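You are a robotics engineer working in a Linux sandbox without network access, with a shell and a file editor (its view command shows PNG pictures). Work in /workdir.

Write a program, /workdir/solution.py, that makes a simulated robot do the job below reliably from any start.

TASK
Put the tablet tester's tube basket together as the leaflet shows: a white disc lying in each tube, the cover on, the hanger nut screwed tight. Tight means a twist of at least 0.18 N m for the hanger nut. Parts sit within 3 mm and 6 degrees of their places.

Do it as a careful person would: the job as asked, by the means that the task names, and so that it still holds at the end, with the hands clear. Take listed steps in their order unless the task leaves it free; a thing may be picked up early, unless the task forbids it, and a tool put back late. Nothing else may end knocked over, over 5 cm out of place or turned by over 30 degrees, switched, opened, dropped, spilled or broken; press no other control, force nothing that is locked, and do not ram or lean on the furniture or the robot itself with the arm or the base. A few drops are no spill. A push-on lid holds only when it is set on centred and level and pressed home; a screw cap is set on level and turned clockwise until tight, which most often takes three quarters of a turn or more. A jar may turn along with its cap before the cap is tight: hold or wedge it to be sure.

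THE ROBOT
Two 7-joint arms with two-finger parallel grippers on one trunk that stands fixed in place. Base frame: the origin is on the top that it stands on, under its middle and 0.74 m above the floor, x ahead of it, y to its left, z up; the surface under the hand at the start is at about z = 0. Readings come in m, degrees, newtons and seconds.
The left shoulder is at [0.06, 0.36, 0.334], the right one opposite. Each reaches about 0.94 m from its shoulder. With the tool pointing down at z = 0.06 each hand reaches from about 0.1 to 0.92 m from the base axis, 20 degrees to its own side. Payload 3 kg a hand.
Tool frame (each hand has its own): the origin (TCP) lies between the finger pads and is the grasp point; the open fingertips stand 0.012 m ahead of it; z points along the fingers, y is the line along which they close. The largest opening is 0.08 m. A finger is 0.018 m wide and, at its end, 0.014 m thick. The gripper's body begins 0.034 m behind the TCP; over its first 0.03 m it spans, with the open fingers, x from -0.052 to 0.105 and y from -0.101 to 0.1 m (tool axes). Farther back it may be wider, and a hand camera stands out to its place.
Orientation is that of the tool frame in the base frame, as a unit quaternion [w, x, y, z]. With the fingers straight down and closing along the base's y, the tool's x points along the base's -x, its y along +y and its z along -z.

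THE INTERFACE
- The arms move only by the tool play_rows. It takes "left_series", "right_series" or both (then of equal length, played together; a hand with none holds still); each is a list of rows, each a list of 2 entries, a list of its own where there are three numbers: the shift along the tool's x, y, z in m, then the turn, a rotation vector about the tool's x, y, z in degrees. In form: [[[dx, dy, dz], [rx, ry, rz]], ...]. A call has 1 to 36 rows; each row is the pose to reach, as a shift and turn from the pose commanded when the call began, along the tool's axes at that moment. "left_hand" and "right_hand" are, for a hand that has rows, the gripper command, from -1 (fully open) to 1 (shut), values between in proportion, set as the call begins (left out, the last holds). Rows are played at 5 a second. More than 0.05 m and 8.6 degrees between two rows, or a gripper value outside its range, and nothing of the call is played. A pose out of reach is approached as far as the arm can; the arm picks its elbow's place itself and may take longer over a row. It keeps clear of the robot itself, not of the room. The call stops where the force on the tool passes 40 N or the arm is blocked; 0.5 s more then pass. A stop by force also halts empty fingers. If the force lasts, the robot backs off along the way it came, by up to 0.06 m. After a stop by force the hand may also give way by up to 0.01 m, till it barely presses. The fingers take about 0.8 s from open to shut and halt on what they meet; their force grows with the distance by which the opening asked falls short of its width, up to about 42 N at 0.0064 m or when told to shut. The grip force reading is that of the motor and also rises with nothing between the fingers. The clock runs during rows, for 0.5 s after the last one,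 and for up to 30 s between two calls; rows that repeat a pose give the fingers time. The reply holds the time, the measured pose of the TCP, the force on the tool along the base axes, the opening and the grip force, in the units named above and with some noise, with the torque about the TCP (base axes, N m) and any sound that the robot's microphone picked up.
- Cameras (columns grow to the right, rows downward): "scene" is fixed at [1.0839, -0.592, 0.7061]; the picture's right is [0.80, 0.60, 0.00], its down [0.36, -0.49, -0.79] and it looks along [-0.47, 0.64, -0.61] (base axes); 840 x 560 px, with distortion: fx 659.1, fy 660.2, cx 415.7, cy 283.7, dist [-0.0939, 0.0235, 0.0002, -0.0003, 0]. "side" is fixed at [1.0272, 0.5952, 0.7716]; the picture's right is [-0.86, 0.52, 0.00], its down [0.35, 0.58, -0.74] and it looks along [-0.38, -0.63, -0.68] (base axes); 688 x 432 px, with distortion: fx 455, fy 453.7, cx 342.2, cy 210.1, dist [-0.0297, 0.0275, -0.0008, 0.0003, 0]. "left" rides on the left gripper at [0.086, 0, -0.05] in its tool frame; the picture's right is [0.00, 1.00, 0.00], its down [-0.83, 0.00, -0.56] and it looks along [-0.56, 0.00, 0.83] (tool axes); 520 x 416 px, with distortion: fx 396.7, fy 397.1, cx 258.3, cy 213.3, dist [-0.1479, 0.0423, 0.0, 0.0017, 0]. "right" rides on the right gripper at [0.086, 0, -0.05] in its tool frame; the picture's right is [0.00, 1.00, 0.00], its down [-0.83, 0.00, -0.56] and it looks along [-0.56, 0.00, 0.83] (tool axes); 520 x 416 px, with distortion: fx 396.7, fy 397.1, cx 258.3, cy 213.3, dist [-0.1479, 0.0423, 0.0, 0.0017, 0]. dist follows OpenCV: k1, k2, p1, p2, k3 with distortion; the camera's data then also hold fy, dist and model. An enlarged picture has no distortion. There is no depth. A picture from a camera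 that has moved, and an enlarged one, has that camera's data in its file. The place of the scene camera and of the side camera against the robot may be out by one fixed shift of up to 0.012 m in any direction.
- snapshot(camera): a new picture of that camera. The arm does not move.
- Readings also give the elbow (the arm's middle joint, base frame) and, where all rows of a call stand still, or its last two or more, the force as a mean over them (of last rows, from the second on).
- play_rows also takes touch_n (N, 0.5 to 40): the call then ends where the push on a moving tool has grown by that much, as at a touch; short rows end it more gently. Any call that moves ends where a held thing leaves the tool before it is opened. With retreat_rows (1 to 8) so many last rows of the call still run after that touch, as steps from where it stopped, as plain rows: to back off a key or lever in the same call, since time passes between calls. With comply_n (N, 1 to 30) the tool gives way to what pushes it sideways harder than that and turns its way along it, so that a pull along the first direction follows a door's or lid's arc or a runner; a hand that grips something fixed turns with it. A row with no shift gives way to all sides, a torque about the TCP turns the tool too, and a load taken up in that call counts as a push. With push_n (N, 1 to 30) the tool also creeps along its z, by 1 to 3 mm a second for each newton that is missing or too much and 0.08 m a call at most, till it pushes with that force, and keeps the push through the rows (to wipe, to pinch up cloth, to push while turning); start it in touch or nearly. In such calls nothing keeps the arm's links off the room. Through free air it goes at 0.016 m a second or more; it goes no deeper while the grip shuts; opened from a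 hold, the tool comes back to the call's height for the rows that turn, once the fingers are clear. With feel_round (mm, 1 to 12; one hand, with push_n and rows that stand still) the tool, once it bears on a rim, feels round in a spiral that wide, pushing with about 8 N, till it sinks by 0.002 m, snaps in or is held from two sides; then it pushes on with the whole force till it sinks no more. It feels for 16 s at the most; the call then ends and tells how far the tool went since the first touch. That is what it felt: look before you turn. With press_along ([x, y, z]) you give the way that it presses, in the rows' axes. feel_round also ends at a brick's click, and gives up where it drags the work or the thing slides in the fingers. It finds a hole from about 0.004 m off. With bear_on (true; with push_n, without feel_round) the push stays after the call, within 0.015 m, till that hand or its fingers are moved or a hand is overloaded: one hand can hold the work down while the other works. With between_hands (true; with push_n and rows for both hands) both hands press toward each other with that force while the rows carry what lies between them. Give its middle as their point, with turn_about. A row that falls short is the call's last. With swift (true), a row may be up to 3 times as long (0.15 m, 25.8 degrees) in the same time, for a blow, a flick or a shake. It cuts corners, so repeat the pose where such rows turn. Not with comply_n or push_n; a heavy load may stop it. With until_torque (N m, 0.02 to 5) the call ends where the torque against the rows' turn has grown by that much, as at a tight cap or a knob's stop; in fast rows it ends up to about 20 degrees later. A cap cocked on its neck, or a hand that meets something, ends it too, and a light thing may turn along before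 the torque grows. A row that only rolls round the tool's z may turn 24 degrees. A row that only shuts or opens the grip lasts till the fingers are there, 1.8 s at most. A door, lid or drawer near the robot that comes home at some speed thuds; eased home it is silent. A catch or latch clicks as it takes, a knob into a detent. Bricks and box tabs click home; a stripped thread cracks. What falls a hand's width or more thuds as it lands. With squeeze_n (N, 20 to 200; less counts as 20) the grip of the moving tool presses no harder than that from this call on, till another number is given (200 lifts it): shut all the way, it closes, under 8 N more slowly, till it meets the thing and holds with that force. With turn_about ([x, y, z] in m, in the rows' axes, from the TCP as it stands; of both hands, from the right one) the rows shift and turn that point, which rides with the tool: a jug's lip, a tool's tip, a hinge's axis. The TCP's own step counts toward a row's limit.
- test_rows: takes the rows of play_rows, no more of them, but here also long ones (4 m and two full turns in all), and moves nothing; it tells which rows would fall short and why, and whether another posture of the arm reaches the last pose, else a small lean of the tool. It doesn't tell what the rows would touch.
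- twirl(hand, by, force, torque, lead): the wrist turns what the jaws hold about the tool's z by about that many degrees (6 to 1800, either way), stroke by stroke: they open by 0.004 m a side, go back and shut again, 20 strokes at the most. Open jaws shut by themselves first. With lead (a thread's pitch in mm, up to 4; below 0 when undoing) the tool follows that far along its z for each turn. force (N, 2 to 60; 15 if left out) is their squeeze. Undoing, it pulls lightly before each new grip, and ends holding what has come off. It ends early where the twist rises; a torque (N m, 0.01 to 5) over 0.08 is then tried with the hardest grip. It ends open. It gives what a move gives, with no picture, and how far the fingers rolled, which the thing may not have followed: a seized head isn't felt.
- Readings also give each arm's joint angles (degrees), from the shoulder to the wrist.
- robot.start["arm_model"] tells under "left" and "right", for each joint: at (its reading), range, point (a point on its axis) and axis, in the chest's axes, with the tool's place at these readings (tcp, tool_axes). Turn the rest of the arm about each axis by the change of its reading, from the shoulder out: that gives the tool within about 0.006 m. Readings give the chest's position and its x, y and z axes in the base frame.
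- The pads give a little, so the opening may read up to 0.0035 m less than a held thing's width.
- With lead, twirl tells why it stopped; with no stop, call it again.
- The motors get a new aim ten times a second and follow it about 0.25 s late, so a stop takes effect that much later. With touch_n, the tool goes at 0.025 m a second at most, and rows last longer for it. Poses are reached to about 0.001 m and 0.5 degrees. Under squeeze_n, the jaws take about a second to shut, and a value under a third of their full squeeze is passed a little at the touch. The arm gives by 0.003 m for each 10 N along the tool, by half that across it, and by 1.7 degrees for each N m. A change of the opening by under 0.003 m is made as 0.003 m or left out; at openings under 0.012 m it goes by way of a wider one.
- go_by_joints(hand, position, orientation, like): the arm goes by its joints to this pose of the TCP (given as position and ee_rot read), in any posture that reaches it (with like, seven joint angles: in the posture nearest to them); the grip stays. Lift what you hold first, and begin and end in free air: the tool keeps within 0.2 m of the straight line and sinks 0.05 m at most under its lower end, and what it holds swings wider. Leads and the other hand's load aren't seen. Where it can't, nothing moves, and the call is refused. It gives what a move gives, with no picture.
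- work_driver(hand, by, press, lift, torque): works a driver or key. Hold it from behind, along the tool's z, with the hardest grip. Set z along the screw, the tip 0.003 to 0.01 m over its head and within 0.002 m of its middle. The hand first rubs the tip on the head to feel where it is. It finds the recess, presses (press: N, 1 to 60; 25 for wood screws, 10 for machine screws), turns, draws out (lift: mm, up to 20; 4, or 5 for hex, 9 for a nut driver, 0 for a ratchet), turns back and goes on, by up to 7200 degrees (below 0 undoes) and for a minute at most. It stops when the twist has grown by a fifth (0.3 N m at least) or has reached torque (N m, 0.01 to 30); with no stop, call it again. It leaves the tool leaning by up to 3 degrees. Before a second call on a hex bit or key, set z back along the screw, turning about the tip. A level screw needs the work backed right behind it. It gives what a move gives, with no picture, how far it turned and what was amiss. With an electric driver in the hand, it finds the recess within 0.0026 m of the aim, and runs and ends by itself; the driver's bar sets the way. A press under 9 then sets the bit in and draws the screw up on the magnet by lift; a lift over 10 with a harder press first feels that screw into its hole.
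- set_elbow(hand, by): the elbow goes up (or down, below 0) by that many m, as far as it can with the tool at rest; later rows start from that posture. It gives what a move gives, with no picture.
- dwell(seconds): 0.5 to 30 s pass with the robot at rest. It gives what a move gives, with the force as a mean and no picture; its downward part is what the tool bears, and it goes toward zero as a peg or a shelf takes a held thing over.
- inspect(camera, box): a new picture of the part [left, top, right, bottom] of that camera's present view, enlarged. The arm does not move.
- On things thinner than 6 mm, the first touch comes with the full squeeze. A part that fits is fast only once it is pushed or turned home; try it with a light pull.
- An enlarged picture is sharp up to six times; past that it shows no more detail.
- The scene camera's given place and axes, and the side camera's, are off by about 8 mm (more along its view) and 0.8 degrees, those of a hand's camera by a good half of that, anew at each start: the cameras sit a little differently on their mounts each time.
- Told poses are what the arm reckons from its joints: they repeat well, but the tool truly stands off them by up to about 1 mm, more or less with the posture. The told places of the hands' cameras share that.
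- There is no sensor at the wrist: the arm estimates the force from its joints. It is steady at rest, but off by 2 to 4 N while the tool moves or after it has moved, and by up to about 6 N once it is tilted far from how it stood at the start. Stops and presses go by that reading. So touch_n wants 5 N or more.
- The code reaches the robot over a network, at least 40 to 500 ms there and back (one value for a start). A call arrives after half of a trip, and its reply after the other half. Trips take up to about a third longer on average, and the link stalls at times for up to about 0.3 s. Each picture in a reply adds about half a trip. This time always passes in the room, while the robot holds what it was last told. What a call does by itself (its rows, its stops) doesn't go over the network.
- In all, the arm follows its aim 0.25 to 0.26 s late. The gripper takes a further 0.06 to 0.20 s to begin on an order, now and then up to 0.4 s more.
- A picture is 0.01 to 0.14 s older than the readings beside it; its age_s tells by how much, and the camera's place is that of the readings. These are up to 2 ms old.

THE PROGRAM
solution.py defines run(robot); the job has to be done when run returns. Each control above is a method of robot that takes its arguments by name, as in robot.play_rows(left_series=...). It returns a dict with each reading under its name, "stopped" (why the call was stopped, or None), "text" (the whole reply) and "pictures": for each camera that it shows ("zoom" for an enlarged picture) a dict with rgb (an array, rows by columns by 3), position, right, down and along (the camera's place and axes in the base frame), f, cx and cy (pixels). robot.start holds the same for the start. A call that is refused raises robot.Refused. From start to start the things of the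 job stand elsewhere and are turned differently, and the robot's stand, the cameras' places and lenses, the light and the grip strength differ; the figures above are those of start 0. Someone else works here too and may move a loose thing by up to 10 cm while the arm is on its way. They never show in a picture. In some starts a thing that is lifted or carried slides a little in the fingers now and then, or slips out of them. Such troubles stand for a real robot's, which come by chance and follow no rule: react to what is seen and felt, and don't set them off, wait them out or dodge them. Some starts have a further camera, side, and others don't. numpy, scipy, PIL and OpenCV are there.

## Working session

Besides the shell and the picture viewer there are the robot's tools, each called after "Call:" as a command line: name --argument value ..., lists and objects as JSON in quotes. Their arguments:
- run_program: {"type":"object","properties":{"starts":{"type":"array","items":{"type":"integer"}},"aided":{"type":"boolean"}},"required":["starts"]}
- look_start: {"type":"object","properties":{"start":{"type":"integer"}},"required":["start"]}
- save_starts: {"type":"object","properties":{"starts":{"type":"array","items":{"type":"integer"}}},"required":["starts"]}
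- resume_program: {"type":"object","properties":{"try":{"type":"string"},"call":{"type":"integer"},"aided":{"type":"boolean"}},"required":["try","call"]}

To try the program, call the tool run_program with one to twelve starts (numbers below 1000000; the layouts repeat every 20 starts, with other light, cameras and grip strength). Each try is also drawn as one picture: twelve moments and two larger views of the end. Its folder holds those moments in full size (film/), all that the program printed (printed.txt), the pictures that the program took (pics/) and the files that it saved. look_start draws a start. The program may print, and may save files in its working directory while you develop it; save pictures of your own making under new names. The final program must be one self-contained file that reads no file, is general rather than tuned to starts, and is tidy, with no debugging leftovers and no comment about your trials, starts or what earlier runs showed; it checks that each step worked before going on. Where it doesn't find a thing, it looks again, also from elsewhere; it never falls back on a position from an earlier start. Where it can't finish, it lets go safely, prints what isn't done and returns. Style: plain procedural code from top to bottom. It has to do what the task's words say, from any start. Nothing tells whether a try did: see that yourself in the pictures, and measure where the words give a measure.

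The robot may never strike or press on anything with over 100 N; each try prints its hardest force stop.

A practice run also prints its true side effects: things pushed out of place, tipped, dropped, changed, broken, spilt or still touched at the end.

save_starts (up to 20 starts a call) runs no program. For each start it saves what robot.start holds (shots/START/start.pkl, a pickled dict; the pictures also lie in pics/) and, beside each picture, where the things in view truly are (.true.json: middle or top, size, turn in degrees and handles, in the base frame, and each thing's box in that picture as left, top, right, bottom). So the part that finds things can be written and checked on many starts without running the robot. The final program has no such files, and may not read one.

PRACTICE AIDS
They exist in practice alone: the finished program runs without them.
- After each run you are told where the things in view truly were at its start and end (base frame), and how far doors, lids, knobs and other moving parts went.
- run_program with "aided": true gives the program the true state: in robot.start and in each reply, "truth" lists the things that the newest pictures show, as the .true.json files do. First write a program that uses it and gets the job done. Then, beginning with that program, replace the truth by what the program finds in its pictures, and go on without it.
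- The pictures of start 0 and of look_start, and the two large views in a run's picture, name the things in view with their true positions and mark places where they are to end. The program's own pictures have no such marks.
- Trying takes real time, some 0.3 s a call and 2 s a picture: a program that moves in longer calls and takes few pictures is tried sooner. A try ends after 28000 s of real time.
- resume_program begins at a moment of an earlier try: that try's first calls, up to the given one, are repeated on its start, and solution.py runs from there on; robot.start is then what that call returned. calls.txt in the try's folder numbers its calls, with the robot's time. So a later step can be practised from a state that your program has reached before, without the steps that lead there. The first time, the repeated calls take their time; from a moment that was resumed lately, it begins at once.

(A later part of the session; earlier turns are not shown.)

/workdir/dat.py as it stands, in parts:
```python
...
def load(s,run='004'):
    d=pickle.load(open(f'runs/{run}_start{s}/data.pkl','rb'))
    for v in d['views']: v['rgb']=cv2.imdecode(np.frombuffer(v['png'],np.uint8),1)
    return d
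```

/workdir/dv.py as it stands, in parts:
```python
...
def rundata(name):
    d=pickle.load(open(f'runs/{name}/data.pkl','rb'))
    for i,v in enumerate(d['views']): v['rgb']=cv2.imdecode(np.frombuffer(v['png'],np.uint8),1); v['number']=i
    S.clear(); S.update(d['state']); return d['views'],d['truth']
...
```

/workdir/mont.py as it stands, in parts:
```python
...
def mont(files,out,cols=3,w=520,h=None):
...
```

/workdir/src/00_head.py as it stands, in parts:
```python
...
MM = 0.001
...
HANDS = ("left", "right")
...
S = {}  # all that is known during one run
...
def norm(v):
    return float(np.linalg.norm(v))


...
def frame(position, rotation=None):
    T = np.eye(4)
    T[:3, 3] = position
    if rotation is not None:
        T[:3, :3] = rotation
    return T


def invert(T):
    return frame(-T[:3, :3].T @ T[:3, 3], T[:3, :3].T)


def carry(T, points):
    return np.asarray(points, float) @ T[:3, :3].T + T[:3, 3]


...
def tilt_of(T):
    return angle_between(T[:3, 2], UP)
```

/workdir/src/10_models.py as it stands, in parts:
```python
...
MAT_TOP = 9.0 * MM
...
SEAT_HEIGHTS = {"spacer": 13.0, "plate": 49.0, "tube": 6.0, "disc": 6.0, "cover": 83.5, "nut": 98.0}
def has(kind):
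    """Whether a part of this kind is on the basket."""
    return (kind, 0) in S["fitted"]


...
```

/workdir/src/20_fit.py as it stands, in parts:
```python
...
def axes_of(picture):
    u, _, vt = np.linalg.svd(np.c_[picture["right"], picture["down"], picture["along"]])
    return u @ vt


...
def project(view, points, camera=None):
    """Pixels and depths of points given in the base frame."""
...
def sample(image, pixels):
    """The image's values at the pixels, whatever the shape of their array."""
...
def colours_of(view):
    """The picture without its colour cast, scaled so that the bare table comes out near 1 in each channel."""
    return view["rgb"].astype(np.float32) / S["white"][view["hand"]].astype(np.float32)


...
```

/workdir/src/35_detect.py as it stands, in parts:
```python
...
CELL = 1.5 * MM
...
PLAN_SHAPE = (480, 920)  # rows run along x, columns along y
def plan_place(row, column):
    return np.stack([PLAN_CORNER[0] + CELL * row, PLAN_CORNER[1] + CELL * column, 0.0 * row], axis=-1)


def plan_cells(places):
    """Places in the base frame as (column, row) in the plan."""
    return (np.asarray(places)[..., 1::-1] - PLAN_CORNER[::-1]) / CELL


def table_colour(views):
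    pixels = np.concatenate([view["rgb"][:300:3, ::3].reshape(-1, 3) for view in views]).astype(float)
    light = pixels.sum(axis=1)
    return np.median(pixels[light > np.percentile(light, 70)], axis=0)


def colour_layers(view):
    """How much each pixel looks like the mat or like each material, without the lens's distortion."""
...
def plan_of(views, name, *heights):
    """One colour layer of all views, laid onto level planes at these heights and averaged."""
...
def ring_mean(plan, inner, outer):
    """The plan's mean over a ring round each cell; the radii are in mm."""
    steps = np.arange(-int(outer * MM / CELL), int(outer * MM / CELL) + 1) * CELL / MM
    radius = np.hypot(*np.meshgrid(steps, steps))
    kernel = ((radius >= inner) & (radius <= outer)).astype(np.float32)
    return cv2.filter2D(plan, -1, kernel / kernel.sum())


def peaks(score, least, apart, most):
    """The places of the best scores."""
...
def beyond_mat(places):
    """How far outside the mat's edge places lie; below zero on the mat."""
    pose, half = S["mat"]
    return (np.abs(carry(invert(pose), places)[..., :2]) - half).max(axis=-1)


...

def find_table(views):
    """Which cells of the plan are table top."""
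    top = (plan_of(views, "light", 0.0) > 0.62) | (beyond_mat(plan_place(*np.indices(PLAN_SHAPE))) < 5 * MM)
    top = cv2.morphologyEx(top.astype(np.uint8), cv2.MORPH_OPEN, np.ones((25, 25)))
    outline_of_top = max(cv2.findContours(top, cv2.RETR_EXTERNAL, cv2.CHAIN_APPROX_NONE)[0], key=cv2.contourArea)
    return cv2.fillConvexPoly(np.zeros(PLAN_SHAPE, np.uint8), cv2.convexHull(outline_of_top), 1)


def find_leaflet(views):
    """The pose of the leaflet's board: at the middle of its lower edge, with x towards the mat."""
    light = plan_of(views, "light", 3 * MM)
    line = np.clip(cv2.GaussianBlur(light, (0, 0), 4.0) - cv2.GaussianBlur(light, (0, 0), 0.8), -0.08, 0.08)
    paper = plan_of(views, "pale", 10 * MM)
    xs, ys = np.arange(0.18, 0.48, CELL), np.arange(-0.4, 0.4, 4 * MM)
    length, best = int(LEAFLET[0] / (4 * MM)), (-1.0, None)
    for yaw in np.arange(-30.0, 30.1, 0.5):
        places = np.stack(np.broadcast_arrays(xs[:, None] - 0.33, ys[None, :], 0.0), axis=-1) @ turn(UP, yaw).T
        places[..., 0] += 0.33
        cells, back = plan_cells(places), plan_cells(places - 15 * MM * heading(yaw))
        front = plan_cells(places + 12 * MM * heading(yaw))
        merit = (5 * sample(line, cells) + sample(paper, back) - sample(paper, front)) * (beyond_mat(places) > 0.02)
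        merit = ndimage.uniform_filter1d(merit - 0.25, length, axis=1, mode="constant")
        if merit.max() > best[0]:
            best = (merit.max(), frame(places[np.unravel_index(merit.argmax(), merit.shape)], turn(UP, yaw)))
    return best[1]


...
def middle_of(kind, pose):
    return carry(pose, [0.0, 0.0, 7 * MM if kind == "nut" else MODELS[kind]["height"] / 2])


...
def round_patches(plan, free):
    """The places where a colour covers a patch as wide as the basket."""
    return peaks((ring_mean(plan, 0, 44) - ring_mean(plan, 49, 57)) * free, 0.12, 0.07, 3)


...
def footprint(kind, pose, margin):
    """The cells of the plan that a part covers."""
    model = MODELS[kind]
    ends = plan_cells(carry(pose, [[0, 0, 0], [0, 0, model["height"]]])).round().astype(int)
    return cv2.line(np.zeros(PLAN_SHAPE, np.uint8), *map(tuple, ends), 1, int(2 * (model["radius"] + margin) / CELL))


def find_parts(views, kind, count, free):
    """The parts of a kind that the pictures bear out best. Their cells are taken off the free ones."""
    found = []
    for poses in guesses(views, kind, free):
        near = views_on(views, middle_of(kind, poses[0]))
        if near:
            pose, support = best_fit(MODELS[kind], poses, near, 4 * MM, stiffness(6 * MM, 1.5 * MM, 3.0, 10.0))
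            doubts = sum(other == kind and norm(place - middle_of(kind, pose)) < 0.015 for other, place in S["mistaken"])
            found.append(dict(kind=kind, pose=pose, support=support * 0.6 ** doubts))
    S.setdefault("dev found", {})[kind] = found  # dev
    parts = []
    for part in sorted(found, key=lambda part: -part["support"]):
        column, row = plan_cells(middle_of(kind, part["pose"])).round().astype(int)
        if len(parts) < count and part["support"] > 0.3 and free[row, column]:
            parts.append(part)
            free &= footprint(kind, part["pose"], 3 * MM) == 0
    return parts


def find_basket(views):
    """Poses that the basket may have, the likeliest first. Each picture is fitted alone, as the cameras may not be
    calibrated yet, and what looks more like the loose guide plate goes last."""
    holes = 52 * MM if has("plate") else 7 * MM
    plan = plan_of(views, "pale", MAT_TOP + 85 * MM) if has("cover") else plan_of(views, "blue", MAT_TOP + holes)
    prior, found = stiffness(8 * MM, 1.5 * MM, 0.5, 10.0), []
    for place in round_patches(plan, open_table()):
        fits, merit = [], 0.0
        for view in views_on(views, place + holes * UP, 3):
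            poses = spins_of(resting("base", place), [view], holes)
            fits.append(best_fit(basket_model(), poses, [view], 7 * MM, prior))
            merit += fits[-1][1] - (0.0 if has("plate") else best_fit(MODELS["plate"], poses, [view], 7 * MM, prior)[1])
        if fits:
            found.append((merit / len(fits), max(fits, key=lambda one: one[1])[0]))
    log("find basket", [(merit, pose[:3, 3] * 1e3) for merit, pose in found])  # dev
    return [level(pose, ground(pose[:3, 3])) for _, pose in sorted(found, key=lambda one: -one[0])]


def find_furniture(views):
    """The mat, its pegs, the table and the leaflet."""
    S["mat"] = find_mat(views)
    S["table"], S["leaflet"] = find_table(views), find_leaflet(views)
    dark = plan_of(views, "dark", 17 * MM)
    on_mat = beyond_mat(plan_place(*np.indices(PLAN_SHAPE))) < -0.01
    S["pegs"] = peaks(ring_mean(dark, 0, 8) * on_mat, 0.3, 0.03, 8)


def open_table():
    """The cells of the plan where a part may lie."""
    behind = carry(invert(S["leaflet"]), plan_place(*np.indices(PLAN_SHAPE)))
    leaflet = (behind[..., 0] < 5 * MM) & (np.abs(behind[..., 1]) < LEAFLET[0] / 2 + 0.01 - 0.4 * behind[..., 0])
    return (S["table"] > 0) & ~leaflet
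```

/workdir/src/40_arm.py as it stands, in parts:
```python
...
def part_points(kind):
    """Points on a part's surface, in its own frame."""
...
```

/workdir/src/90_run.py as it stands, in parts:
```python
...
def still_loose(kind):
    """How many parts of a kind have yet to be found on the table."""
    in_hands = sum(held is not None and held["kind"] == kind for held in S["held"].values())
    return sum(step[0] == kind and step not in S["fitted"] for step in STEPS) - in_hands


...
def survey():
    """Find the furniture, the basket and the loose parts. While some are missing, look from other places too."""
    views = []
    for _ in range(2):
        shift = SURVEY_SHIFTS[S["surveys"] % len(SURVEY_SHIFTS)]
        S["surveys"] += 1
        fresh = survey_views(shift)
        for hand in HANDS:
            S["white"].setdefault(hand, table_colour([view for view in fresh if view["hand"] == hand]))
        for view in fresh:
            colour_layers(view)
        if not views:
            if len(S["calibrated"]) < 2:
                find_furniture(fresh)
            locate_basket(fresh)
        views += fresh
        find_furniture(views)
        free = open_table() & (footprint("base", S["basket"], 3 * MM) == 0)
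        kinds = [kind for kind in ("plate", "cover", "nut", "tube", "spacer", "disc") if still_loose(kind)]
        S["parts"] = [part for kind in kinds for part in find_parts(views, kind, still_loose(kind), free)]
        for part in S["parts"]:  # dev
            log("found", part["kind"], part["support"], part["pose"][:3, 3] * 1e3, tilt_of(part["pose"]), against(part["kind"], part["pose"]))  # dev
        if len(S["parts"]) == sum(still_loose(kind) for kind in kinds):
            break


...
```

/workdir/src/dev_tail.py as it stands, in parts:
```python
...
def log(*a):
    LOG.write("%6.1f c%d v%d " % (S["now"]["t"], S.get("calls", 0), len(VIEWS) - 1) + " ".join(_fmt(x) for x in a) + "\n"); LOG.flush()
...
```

```bash
cd /workdir; cat > lg.sh <<'EOF'
#!/bin/bash
# lg.sh RUN pattern
grep -E "$2" runs/$1/log.txt | cut -c8-${3:-150}
EOF
chmod +x lg.sh; ./lg.sh 013_start25 "enter|TROUBLE|check|white|mouth|slid|calib|Error|cpu"
```

```text
c37 v16 calibrate right [0.86 0.73] [578.72 -10.83 8.74] 7.54 [4.21 2.86 2.31 -0.72 0.16 -0.08]
c49 v21 calibrate left [0.86 0.73] [579.58 -10.70 9.84] 7.62 [-0.88 1.49 6.30 -0.29 -0.00 -0.79]
c63 v26 slid? spacer 0.64 0.95 [1.87 -0.29 -0.98 -0.02 1.39 0.00]
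c67 v27 enter spacer 0 rise 30.00 short -0.05 [0.40 0.60 -1.20]
c71 v28 check spacer 0 0.77 [0.15 -0.13 -0.04 -0.03 -0.09 0.00] true-est [-0.57 -0.45 -0.77] true tilt 0
c87 v33 enter plate 0 rise 6.00 short -0.47 [0.60 0.40 -1.10]
c91 v34 check plate 0 0.89 [-0.38 -0.22 0.14 -0.15 -0.06 0.02] true-est [-0.72 -0.43 -0.81] true tilt 0
c113 v41 enter tube 0 rise 0.00 short 0.06 [-0.70 -1.50 0.40]
c117 v42 check tube 0 0.76 [-0.09 0.10 -0.40 -0.07 0.06 -0.00] true-est [-0.43 0.24 0.35] true tilt 0
c136 v48 enter tube 1 rise 0.00 short -0.01 [0.00 -1.30 1.90]
c140 v49 check tube 1 0.72 [-0.00 -0.09 -0.13 0.01 0.04 -0.00] true-est [-0.36 0.36 0.50] true tilt 0
c159 v55 enter tube 2 rise 0.00 short -0.03 [-0.70 -1.80 0.80]
c163 v56 check tube 2 0.72 [-0.08 -0.20 -0.18 -0.04 0.10 0.00] true-est [0.05 0.30 0.63] true tilt 0
c182 v62 enter tube 3 rise 0.00 short -0.26 [-0.20 -1.00 0.80]
c186 v63 check tube 3 0.80 [-0.47 0.06 -0.17 0.15 0.14 0.00] true-est [-0.25 0.38 0.77] true tilt 0
c205 v69 enter tube 4 rise 0.00 short -0.24 [-0.20 -1.70 1.30]
c209 v70 check tube 4 0.74 [-0.10 -0.13 -0.09 0.05 0.18 -0.00] true-est [-0.36 -0.38 0.80] true tilt 0
c229 v76 enter tube 5 rise 8.00 short -0.24 [-0.10 -0.50 -0.40]
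c233 v77 check tube 5 0.61 [-0.13 -0.04 0.09 0.14 -0.04 -0.00] true-est [-0.27 -1.11 -0.57] true tilt 0
c249 v82 enter disc 0 rise 75.00 short -0.06 [-0.60 0.20 0.00]
c253 v83 at the mouth 0.40 0.55 [-0.02 0.06 0.36 -0.08 -0.02 -6.10]
c255 v84 whiteness 0 [0.72 0.37 0.54 0.53 0.56 0.57]
c273 v90 enter disc 1 rise 75.50 short 0.82 [-1.60 0.70 2.30]
c277 v91 at the mouth 0.42 0.63 [-0.04 0.10 -0.27 0.03 0.06 29.51]
c279 v92 whiteness 1 [0.70 0.63 0.42 0.49 0.51 0.51]
c295 v97 enter disc 2 rise 75.50 short -0.05 [1.10 0.40 -0.80]
c299 v98 at the mouth 0.50 0.57 [-0.02 -0.24 0.16 0.42 0.25 -12.52]
c301 v99 whiteness 2 [0.53 0.65 0.59 0.46 0.51 0.49]
c317 v104 enter disc 3 rise 74.50 short -0.49 [-0.20 0.10 -0.50]
c321 v105 at the mouth 0.36 0.66 [0.10 0.18 -1.17 -0.03 -0.08 -1.47]
c323 v106 whiteness 3 [0.57 0.70 0.63 0.63 0.55 0.52]
c333 v109 TROUBLE the disc is not in the fingers
c369 v123 TROUBLE the right arm did not arrive (stopped in row 23 (right hand): the force on the tool passed its limit at 40 N (the readings ar
c403 v137 TROUBLE the basket's base is not to be found
c446 v154 TROUBLE the right arm did not arrive (stopped in row 8 (right hand): the force on the tool passed its limit at 40 N (the readings are
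c483 v169 TROUBLE the right arm did not arrive (stopped in row 8 (right hand): the force on the tool passed its limit at 53 N (the readings are
c524 v185 TROUBLE the right arm did not arrive (stopped in row 19 (right hand): the force on the tool passed its limit at 40 N (the readings ar
c524 v185 cpu 37.05
```

View /workdir/runs/013_start25/film.png

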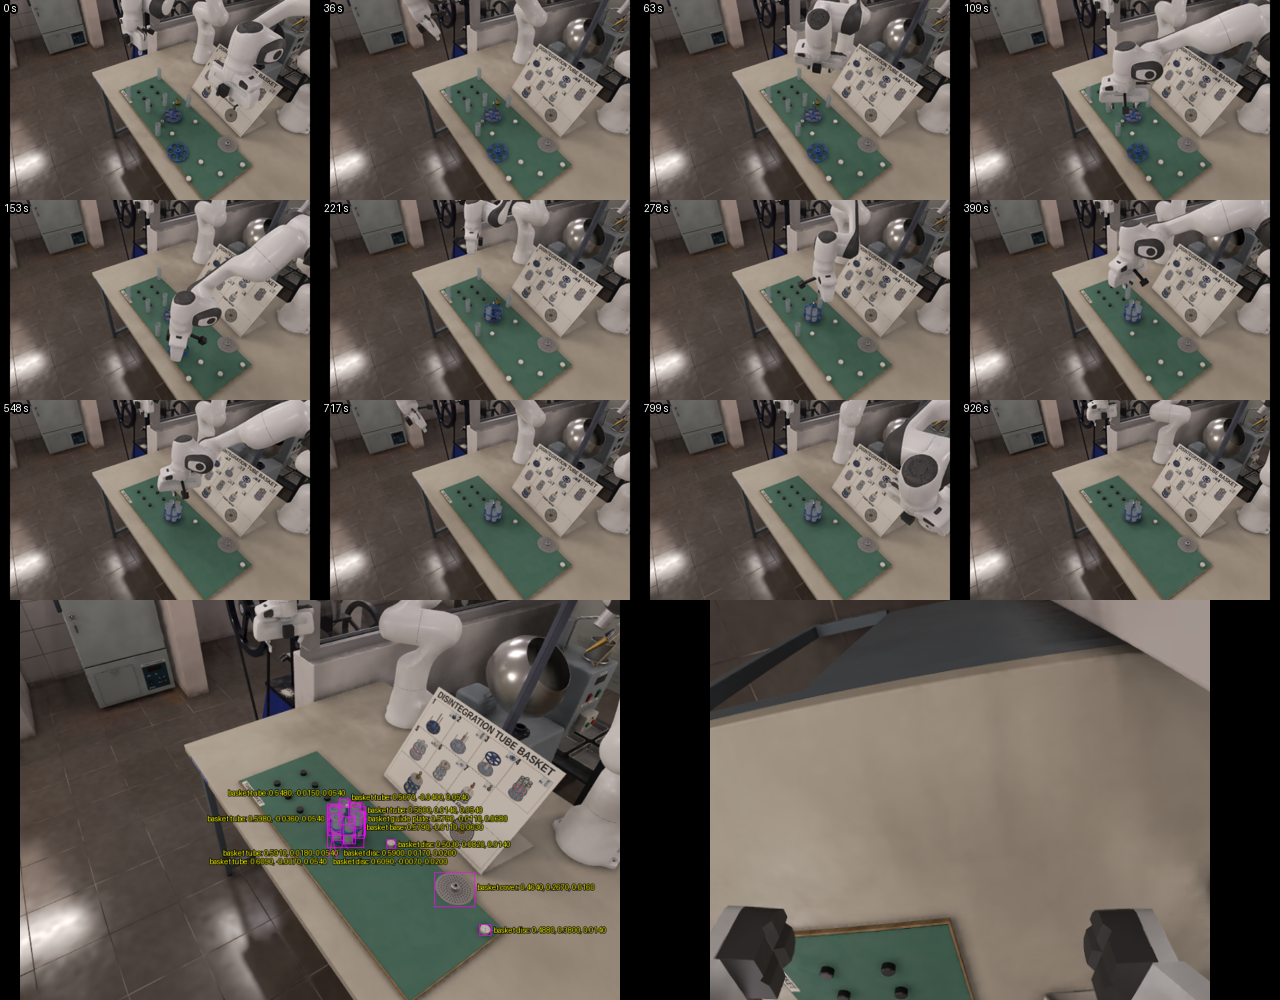

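```bash
cd /workdir && awk '$2>="c323" && length($2)==4' runs/013_start25/log.txt | cut -c1-190 | head -42; python3 dv.py 013_start25 83 84 106 107 108 109
```

```text
 550.5 c323 v106 basket 0.63 change [-0.61 -0.26 -0.24 0.00 0.03 -0.03]
 550.5 c323 v106 whiteness 3 [0.57 0.70 0.63 0.63 0.55 0.52]
 550.5 c323 v106 CHECKPOINT 323 fitted 12
 565.4 c328 v108 measure right disc 0.45 [714.35 -292.35 19.43] tilt 89.91 moved [-0.69 0.95 -0.09] true-est [-100.60 285.36 0.56] true tilt 0
 565.4 c328 v108 stand up right disc 103 way [7.37 -32.09 0.00] in hand [4.12 0.00 11.87] down [483.95 -228.92 26.10] [80.00 -32.09 0.00]
 572.1 c330 v109 take right disc 0.45 shift [0.78 0.60 0.01] angles [0.10 30.00 0.00] open 34.70
 577.1 c333 v109 gripped 0.00 17.20 in hand [-4.24 -0.01 6.87] [0.87 0.00 0.50]
 577.1 c333 v109 TROUBLE the disc is not in the fingers
 577.1 c333 v109 CHECKPOINT 333 fitted 12
 622.7 c363 v121 find basket [[0.18 [371.70 -677.76 -0.01]] [0.24 [554.36 -28.11 9.00]]]
 637.3 c368 v123 basket again 0.17 [554.68 -28.35 8.94]
 637.3 c369 v123    reply play_rows the right wrist leant on something, up to 23 N / stops so far: 1, the hardest at 40 N / stopped in row 23 (right hand): the force on the tool passed its l
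 643.6 c369 v123 stopped right stopped in row 23 (right hand): the force on the tool passed its limit at 40 N (the readin [0.20 -0.60 -1.30]
 643.6 c369 v123 TROUBLE the right arm did not arrive (stopped in row 23 (right hand): the force on the tool passed its limit at 40 N (the readings are from after the stop); the commanded po
 643.6 c369 v123 CHECKPOINT 369 fitted 12
 643.6 c370 v123    reply dwell the right wrist leant on something, up to 8 N / stops so far: 1, the hardest at 40 N
 644.9 c371 v123    reply play_rows stops so far: 1, the hardest at 40 N
 646.1 c372 v123    reply dwell stops so far: 1, the hardest at 40 N
 647.3 c373 v123    reply play_rows stops so far: 1, the hardest at 40 N
 648.4 c374 v123    reply play_rows stops so far: 1, the hardest at 40 N
 652.2 c375 v123    reply play_rows stops so far: 1, the hardest at 40 N
 657.0 c377 v124    reply play_rows stops so far: 1, the hardest at 40 N
 659.3 c379 v125    reply play_rows stops so far: 1, the hardest at 40 N
 661.6 c381 v126    reply play_rows stops so far: 1, the hardest at 40 N
 664.5 c383 v127    reply play_rows stops so far: 1, the hardest at 40 N
 666.9 c385 v128    reply play_rows stops so far: 1, the hardest at 40 N
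 669.5 c387 v129    reply play_rows stops so far: 1, the hardest at 40 N
 674.8 c388 v129    reply play_rows stops so far: 1, the hardest at 40 N
 679.5 c390 v130    reply play_rows stops so far: 1, the hardest at 40 N
 682.0 c392 v131    reply play_rows stops so far: 1, the hardest at 40 N
 684.3 c394 v132    reply play_rows stops so far: 1, the hardest at 40 N
 687.1 c396 v133    reply play_rows stops so far: 1, the hardest at 40 N
 689.6 c398 v134    reply play_rows stops so far: 1, the hardest at 40 N
 692.3 c399 v135 find basket [[0.28 [556.71 -11.27 9.14]]]
 692.3 c400 v135    reply play_rows stops so far: 1, the hardest at 40 N
 695.5 c402 v136    reply play_rows stops so far: 1, the hardest at 40 N
 699.6 c403 v137 basket again 0.24 [555.84 -11.07 8.68]
 699.6 c403 v137 TROUBLE the basket's base is not to be found
 699.6 c403 v137 CHECKPOINT 403 fitted 12
 699.6 c404 v137    reply dwell stops so far: 1, the hardest at 40 N
 701.9 c405 v137    reply play_rows stops so far: 1, the hardest at 40 N
 703.0 c406 v137    reply dwell stops so far: 1, the hardest at 40 N
```

View /workdir/v/a.png

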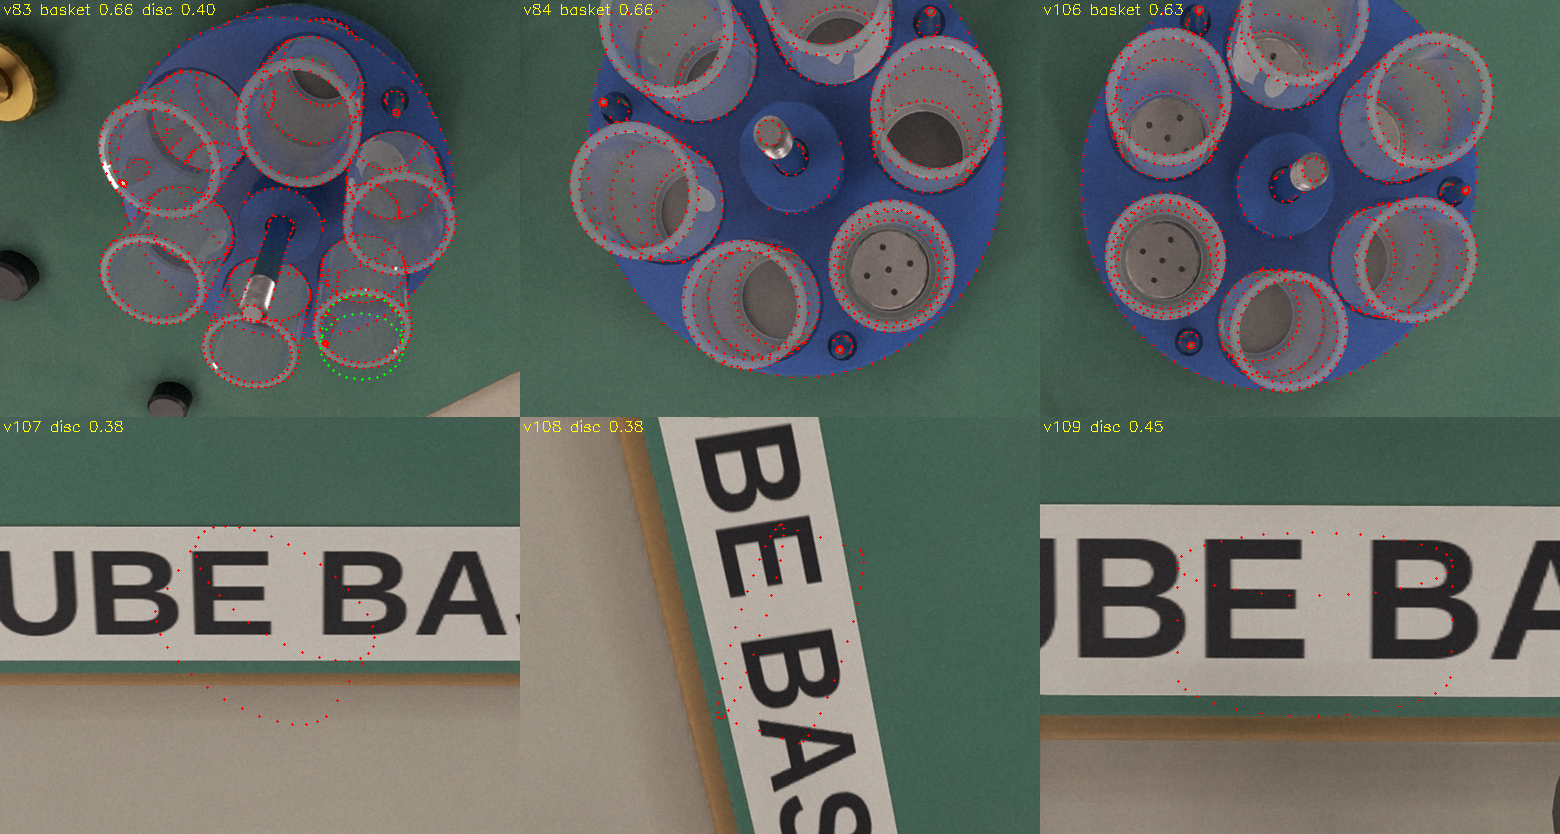

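```bash
cd /workdir
./lg.sh 013_start25 "v21 found" 120; cat > t13.py <<'EOF'
from dv import *
V,T=rundata('013_start25'); S['held']=dict.fromkeys(HANDS)
ims=[]
for vs in (V[:12],V[110:122]):
    for v in vs: colour_layers(v)
    find_furniture(vs)
    for name,hs in (('light',(0.017,)),('blue',(0.02,0.062)),('glass',(0.025,0.04,0.055,0.07))):
        im=cv2.cvtColor(np.clip(plan_of(vs,name,*hs)*200,0,255).astype(np.uint8),cv2.COLOR_GRAY2BGR); im[~open_table(),0]=90
        ims.append(im)
mont(ims,'v/a.png',2,700)
EOF
python3 t13.py
```

```text
c49 v21 found plate 0.63 [684.33 174.81 10.21] 0.08 true-est [-0.33 0.20 -1.21] true tilt 0
c49 v21 found cover 0.90 [464.29 266.71 9.20] 0.42 true-est [-0.26 0.25 -0.45] true tilt 0
c49 v21 found nut 0.37 [499.69 -76.06 9.12] 0.01 
c49 v21 found tube 0.86 [562.88 -105.78 8.65] 0.54 true-est [0.85 0.02 0.60] true tilt 0
c49 v21 found tube 0.83 [461.53 -320.22 8.81] 0.03 true-est [0.48 0.24 0.44] true tilt 0
c49 v21 found tube 0.69 [459.57 -30.84 9.17] 0.57 true-est [1.31 0.20 0.09] true tilt 0
c49 v21 found tube 0.66 [663.10 -115.86 8.79] 0.19 true-est [0.80 -0.05 0.46] true tilt 0
c49 v21 found tube 0.58 [702.32 -260.23 8.77] 0.16 true-est [0.58 0.27 0.48] true tilt 0
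c49 v21 found tube 0.49 [704.38 42.91 9.30] 1.09 true-est [0.34 0.23 -0.04] true tilt 0
c49 v21 found spacer 0.47 [655.97 8.32 9.16] 0.34 true-est [-0.02 0.58 -0.16] true tilt 0
c49 v21 found disc 0.77 [488.05 380.00 8.94] 0.08 true-est [-0.06 0.00 0.31] true tilt 0
c49 v21 found disc 0.77 [630.37 269.91 9.19] 0.47 true-est [-0.37 0.13 0.06] true tilt 0
c49 v21 found disc 0.77 [598.34 356.11 9.21] 0.31 true-est [-0.36 -0.11 0.04] true tilt 0
c49 v21 found disc 0.75 [720.06 300.00 9.11] 0.09 true-est [-0.06 0.01 0.14] true tilt 0
c49 v21 found disc 0.69 [646.45 79.48 9.15] 0.27 true-est [-0.43 0.53 0.10] true tilt 0
c49 v21 found disc 0.64 [705.55 -293.42 19.56] 90.36 true-est [-64.30 373.31 -5.53] true tilt 0
```

View /workdir/v/a.png

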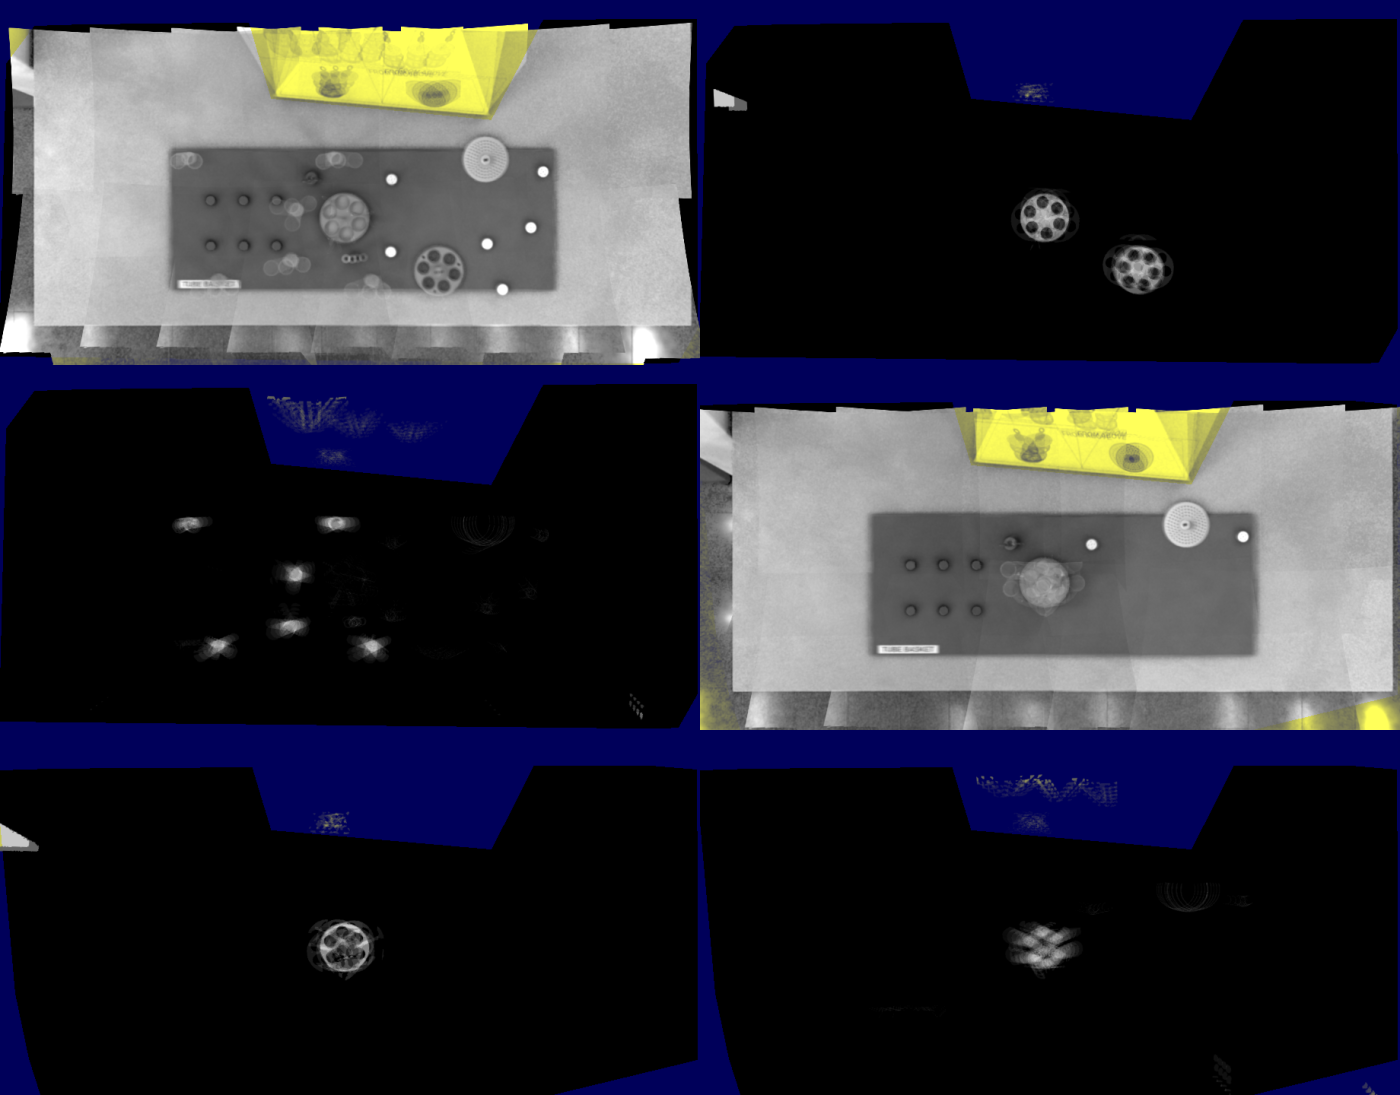

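```bash
cd /workdir && python3 - <<'EOF'
p='src/35_detect.py'; s=open(p).read()
a=s.index('def find_table'); b=s.index('def find_leaflet')
s=s[:a]+'''def find_table(views):
    """Which cells of the plan are table top near the mat. The table's far edge runs along the mat's."""
    pose, half = S["mat"]
    xs = half[0] + np.arange(0.012, 0.15, CELL)
    places = carry(pose, np.stack(np.broadcast_arrays(xs[:, None], np.linspace(-0.4, 0.4, 100), 0.0), axis=-1))
    light = np.median(sample(plan_of(views, "light", 0.0), plan_cells(places)), axis=1)
    edge = xs[2 + np.abs(light[4:] - light[:-4]).argmax()]
    places = plan_place(*np.indices(PLAN_SHAPE))
    return (beyond_mat(places) < 0.16) & (carry(invert(pose), places)[..., 0] < edge) & (np.abs(places[..., 1]) < 0.58)


'''+s[b:]
s=s.replace('return (S["table"] > 0) & ~leaflet','return S["table"] & ~leaflet')
s=s.replace('''    plan = plan_of(views, "pale", MAT_TOP + 85 * MM) if has("cover") else plan_of(views, "blue", MAT_TOP + holes)
''','''    plan = plan_of(views, "blue", MAT_TOP + 10 * MM, MAT_TOP + holes)
''')
s=s.replace('''    return peaks((ring_mean(plan, 0, 44) - ring_mean(plan, 49, 57)) * free, 0.12, 0.07, 3)''','''    return peaks((ring_mean(plan, 0, 46) + ring_mean(plan, 38, 46) - 2 * ring_mean(plan, 50, 58)) * free, 0.25, 0.07, 3)''')
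s=s.replace('''def find_parts(views''','''def filled(kind, pose, views):
    """How much of a white or steel part's silhouette is neither mat nor black print."""
    if kind not in ("disc", "spacer"):
        return 1.0
    centre, shares = middle_of(kind, np.eye(4)), []
    spots = carry(pose, centre + (part_points(kind)[::5] - centre) * np.array([0.3, 0.55, 0.8])[:, None, None])
    for view in views:
        red, green, blue = sample(colours_of(view), project(view, spots)[0]).reshape(-1, 3).T
        shares.append(np.mean((red > 0.8 * green) & (green > (0.42 if kind == "disc" else 0.15))))
    return float(np.median(shares))


def find_parts(views''')
s=s.replace('support=support * 0.6 ** doubts))','support=support * filled(kind, pose, near) ** 2 * 0.6 ** doubts))')
s=s.replace('''    S["table"], S["leaflet"] = find_table(views), find_leaflet(views)
    dark = plan_of(views, "dark", 17 * MM)
    on_mat = beyond_mat(plan_place(*np.indices(PLAN_SHAPE))) < -0.01
    S["pegs"] = peaks(ring_mean(dark, 0, 8) * on_mat, 0.3, 0.03, 8)
''','''    S["table"], S["leaflet"] = find_table(views), find_leaflet(views)


def find_pegs(views, free):
    on_mat = beyond_mat(plan_place(*np.indices(PLAN_SHAPE))) < -0.01
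    return peaks(ring_mean(plan_of(views, "dark", 17 * MM), 0, 8) * on_mat * free, 0.3, 0.03, 8)
''').replace('"""The mat, its pegs, the table and the leaflet."""','"""The mat, the table and the leaflet."""')
s=s.replace('''def find_parts(views''','''def find_parts(views''')
s+='''

def find_loose(views, counts):
    """The loose parts, so many of each kind at most, and the mat's pegs."""
    free = open_table() & (footprint("base", S["basket"], 3 * MM) == 0)
    parts = [part for kind in ("plate", "cover", "nut", "tube", "spacer", "disc") if counts[kind]
             for part in find_parts(views, kind, counts[kind], free)]
    return parts, find_pegs(views, free)
'''
open(p,'w').write(s)
p='src/90_run.py'; s=open(p).read()
a=s.index('        free = open_table() &'); b=s.index('        for part in S["parts"]:  # dev')
s=s[:a]+'''        counts = {kind: still_loose(kind) for kind in SEAT_HEIGHTS}
        S["parts"], S["pegs"] = find_loose(views, counts)
        log("pegs", len(S["pegs"]))  # dev
'''+s[b:]
s=s.replace('if len(S["parts"]) == sum(still_loose(kind) for kind in kinds):','if len(S["parts"]) == sum(counts.values()):')
open(p,'w').write(s)
EOF
cat > bench.py <<'EOF'
"""detection benchmark: python3 bench.py [old] [run names...]"""
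from dv import *
import time,os
cal=pickle.load(open('cal.pkl','rb'))
NAME={'plate':'basket guide plate'}
def old(s):
    d=load(s); S.clear(); S.update(held=dict.fromkeys(HANDS),fitted=[],mistaken=[],white={},parts=[],pegs=[]); V=[]
    for v in d['views']:
        if v['tag']!='survey': continue
        q=v['read']['ee_rot']; T=frame(v['read']['position'],Rotation.from_quat(q[1:]+q[:1]).as_matrix())
        V.append(dict(hand=v['hand'],rgb=v['rgb'],tool=T,told=frame(v['position'],axes_of(v)),opening=0.08,focal=np.array([v['f'],v['fy']]),centre=np.array([v['cx'],v['cy']]),dist=np.array(v['dist'])))
    V=[v for i,v in enumerate(V) if i not in (4,10)]
    S['mount error']=cal[s][0]['mount error']
    for h in HANDS: S['white'][h]=table_colour([v for v in V if v['hand']==h])
    return V,d['truth']
def new(name):
    V,T=rundata(name); S.update(held=dict.fromkeys(HANDS),fitted=[],mistaken=[],parts=[],pegs=[]); return V[:12],V[0]['truth'] and T or T
def show(V,parts):
    im=cv2.cvtColor(np.clip(plan_of(V,'light',0.012)*170,0,255).astype(np.uint8),cv2.COLOR_GRAY2BGR)
    im[~open_table(),0]=0
    P=lambda p:tuple(plan_cells(p).round().astype(int))
    for p in parts:
        c=cv2.findContours(footprint(p['kind'],p['pose'],0),0,1)[0]; cv2.drawContours(im,c,-1,(0,0,255),2)
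    for p in S['pegs']: cv2.circle(im,P(p),7,(0,255,0),2)
    return im
def compare(kind,parts,T):
    tr=[t for t in T if t['name']==NAME.get(kind,'basket '+kind)]; o=[]; good=[]; x=None
    for p in sorted(S['dev found'][kind],key=lambda p:-p['support']):
        m=middle_of(kind,p['pose']); used=any(p is q for q in parts)
        if tr:
            t=min(tr,key=lambda t:norm(m-t['centre'])); e=norm(m-t['centre'])*1000; dt=abs(min(tilt_of(p['pose']),180-tilt_of(p['pose']))-min(t['tilt'],180-t['tilt']))
        else: e=dt=0
        if used:
            if e<3.5 and dt<8: good.append(p['support'])
            else: o.append('%.2f(!e%.0f t%.0f @%.0f,%.0f)'%(p['support'],e,dt,m[0]*1e3,m[1]*1e3))
            if kind=='nut': o.append('t%.0f'%tilt_of(p['pose']))
        elif e>=8 and x is None: x=p['support']
    miss=[t for t in tr if not any(norm(middle_of(kind,p['pose'])-t['centre'])<0.008 for p in parts if p['kind']==kind)]
    return kind[:2]+' '+('%.2f'%min(good) if good else '')+' '.join(['']+o)+(' x%.2f'%x if x else '')+''.join(' MISS(%.0f,%.0f t%d)'%(t['centre'][0]*1e3,t['centre'][1]*1e3,t['tilt']) for t in miss)
def one(name):
    V,T=old(name) if isinstance(name,int) else new(name)
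    t0=time.time()
    for v in V: colour_layers(v)
    find_furniture(V); me=S['mount error']; S['mount error']={h:np.eye(4) for h in HANDS}
    b=find_basket(V)[0]; S['mount error']=me; tb=[t for t in T if t['name']=='basket base'][0]
    S['basket']=frame([tb['centre'][0],tb['centre'][1],MAT_TOP])
    parts,S['pegs']=find_loose(V,dict(plate=1,cover=1,nut=1,tube=6,spacer=1,disc=6))
    txt='%s %.0fs base e%.0f pegs %d | '%(name,time.time()-t0,norm(b[:2,3]-tb['centre'][:2])*1e3,len(S['pegs']))+' | '.join(compare(k,parts,T) for k in ('plate','cover','nut','tube','spacer','disc'))
    return txt,show(V,parts)
if __name__=='__main__':
    from multiprocessing import Pool
    cv2.setNumThreads(1)
    names=[n for a in sys.argv[1:] for n in (STARTS if a=='old' else [int(a)] if a.isdigit() else [os.path.basename(g) for g in sorted(glob.glob('runs/'+a))])]
    with Pool(2) as P: R=P.map(one,names,1)
    for t,_ in R: print(t)
    mont([i for _,i in R],'v/a.png',3,520)
EOF
export OMP_NUM_THREADS=1 OPENBLAS_NUM_THREADS=1; python3 bench.py old 013_start25
```

```text
0 4s base e8 pegs 5 | pl 0.89 | co 0.92 x0.10 | nu 0.34 t0 | tu 0.47 x0.26 | sp  0.39(!e237 t0 @712,-307) x0.37 MISS(582,-109 t0) | di 0.59 x0.57
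1 4s base e3 pegs 6 | pl 0.82 | co 0.77 x0.24 | nu 0.39 t90 | tu 0.43 x0.22 | sp  0.50(!e253 t0 @662,-266) x0.49 MISS(597,-21 t0) | di 0.63 x0.61
2 4s base e4 pegs 6 | pl 0.84 | co 0.93 x0.14 | nu 0.47 t90 | tu 0.51 0.35(!e6 t0 @701,-170) 0.30(!e22 t0 @710,-50) x0.27 MISS(706,-285 t0) | sp  0.44(!e262 t0 @706,-223) x0.40 MISS(569,0 t0) | di 0.66 x0.53
3 4s base e9 pegs 6 | pl 0.73 | co 0.78 x0.09 | nu 0.41 t90 | tu 0.62 x0.28 MISS(705,-169 t0) | sp  0.40(!e274 t0 @706,-300) x0.34 MISS(541,-81 t0) | di 0.62 0.54(!e398 t89 @710,-341) x0.52 MISS(440,200 t45)
4 4s base e4 pegs 6 | pl 0.83 | co 0.90 | nu 0.55 t90 | tu 0.55 0.42(!e4 t1 @692,-160) x0.27 | sp  0.34(!e250 t0 @711,-269) x0.30 MISS(585,-53 t0) | di 0.73 x0.60
6 4s base e5 pegs 6 | pl 0.79 | co 0.89 x0.15 | nu 0.54 t89 | tu 0.59 x0.33 | sp  0.43(!e236 t0 @714,-237) x0.14 MISS(591,-35 t0) | di 0.75 x0.51
7 4s base e6 pegs 6 | pl 0.89 | co 0.86 x0.04 | nu 0.38 t90 | tu 0.47 0.43(!e4 t2 @723,-221) x0.30 MISS(709,-162 t0) | sp  0.39(!e316 t0 @712,-258) x0.32 MISS(660,53 t0) | di 0.76 x0.53
8 4s base e3 pegs 6 | pl 0.75 | co 0.89 x0.18 | nu 0.47 t89 | tu 0.48 0.35(!e6 t0 @704,-136) x0.31 | sp  0.41(!e253 t0 @708,-319) x0.40 MISS(649,-73 t0) | di 0.75 x0.59
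12 4s base e3 pegs 6 | pl 0.84 | co 0.88 x0.12 | nu 0.41 t0 | tu 0.62 0.62(!e10 t0 @723,-77) x0.24 MISS(721,-78 t0) | sp  0.41(!e282 t1 @708,-270) x0.35 MISS(689,11 t0) | di 0.74 x0.60
13 5s base e5 pegs 6 | pl 0.79 | co 0.72 | nu 0.46 t90 | tu 0.62 0.34(!e8 t12 @355,-135) x0.20 | sp  0.49(!e300 t0 @670,-368) x0.48 MISS(513,-112 t0) | di 0.68 0.71(!e389 t90 @667,-303) 0.68(!e406 t90 @668,-324) x0.58 MISS(430,5 t0) MISS(583,293 t0)
14 4s base e4 pegs 6 | pl 0.91 | co 0.81 x0.07 | nu 0.51 t90 | tu 0.56 x0.23 MISS(668,-272 t0) | sp  0.43(!e242 t0 @706,-313) x0.31 MISS(603,-94 t0) | di 0.73 0.61(!e261 t90 @713,-300) x0.53 MISS(732,160 t90)
17 4s base e7 pegs 6 | pl 0.64 | co 0.82 x0.24 | nu 0.40 t89 | tu 0.39 x0.38 | sp  0.54(!e345 t0 @670,-404) x0.47 MISS(638,-61 t0) | di 0.73 0.71(!e434 t47 @673,-386) x0.66 MISS(439,-20 t43)
013_start25 5s base e10 pegs 6 | pl 0.63 | co 0.90 x0.21 | nu 0.37 t0 | tu 0.49 x0.28 | sp  x0.29 MISS(656,9 t0) | di 0.69 0.60(!e379 t90 @710,-293) x0.51 MISS(503,82 t0)
```

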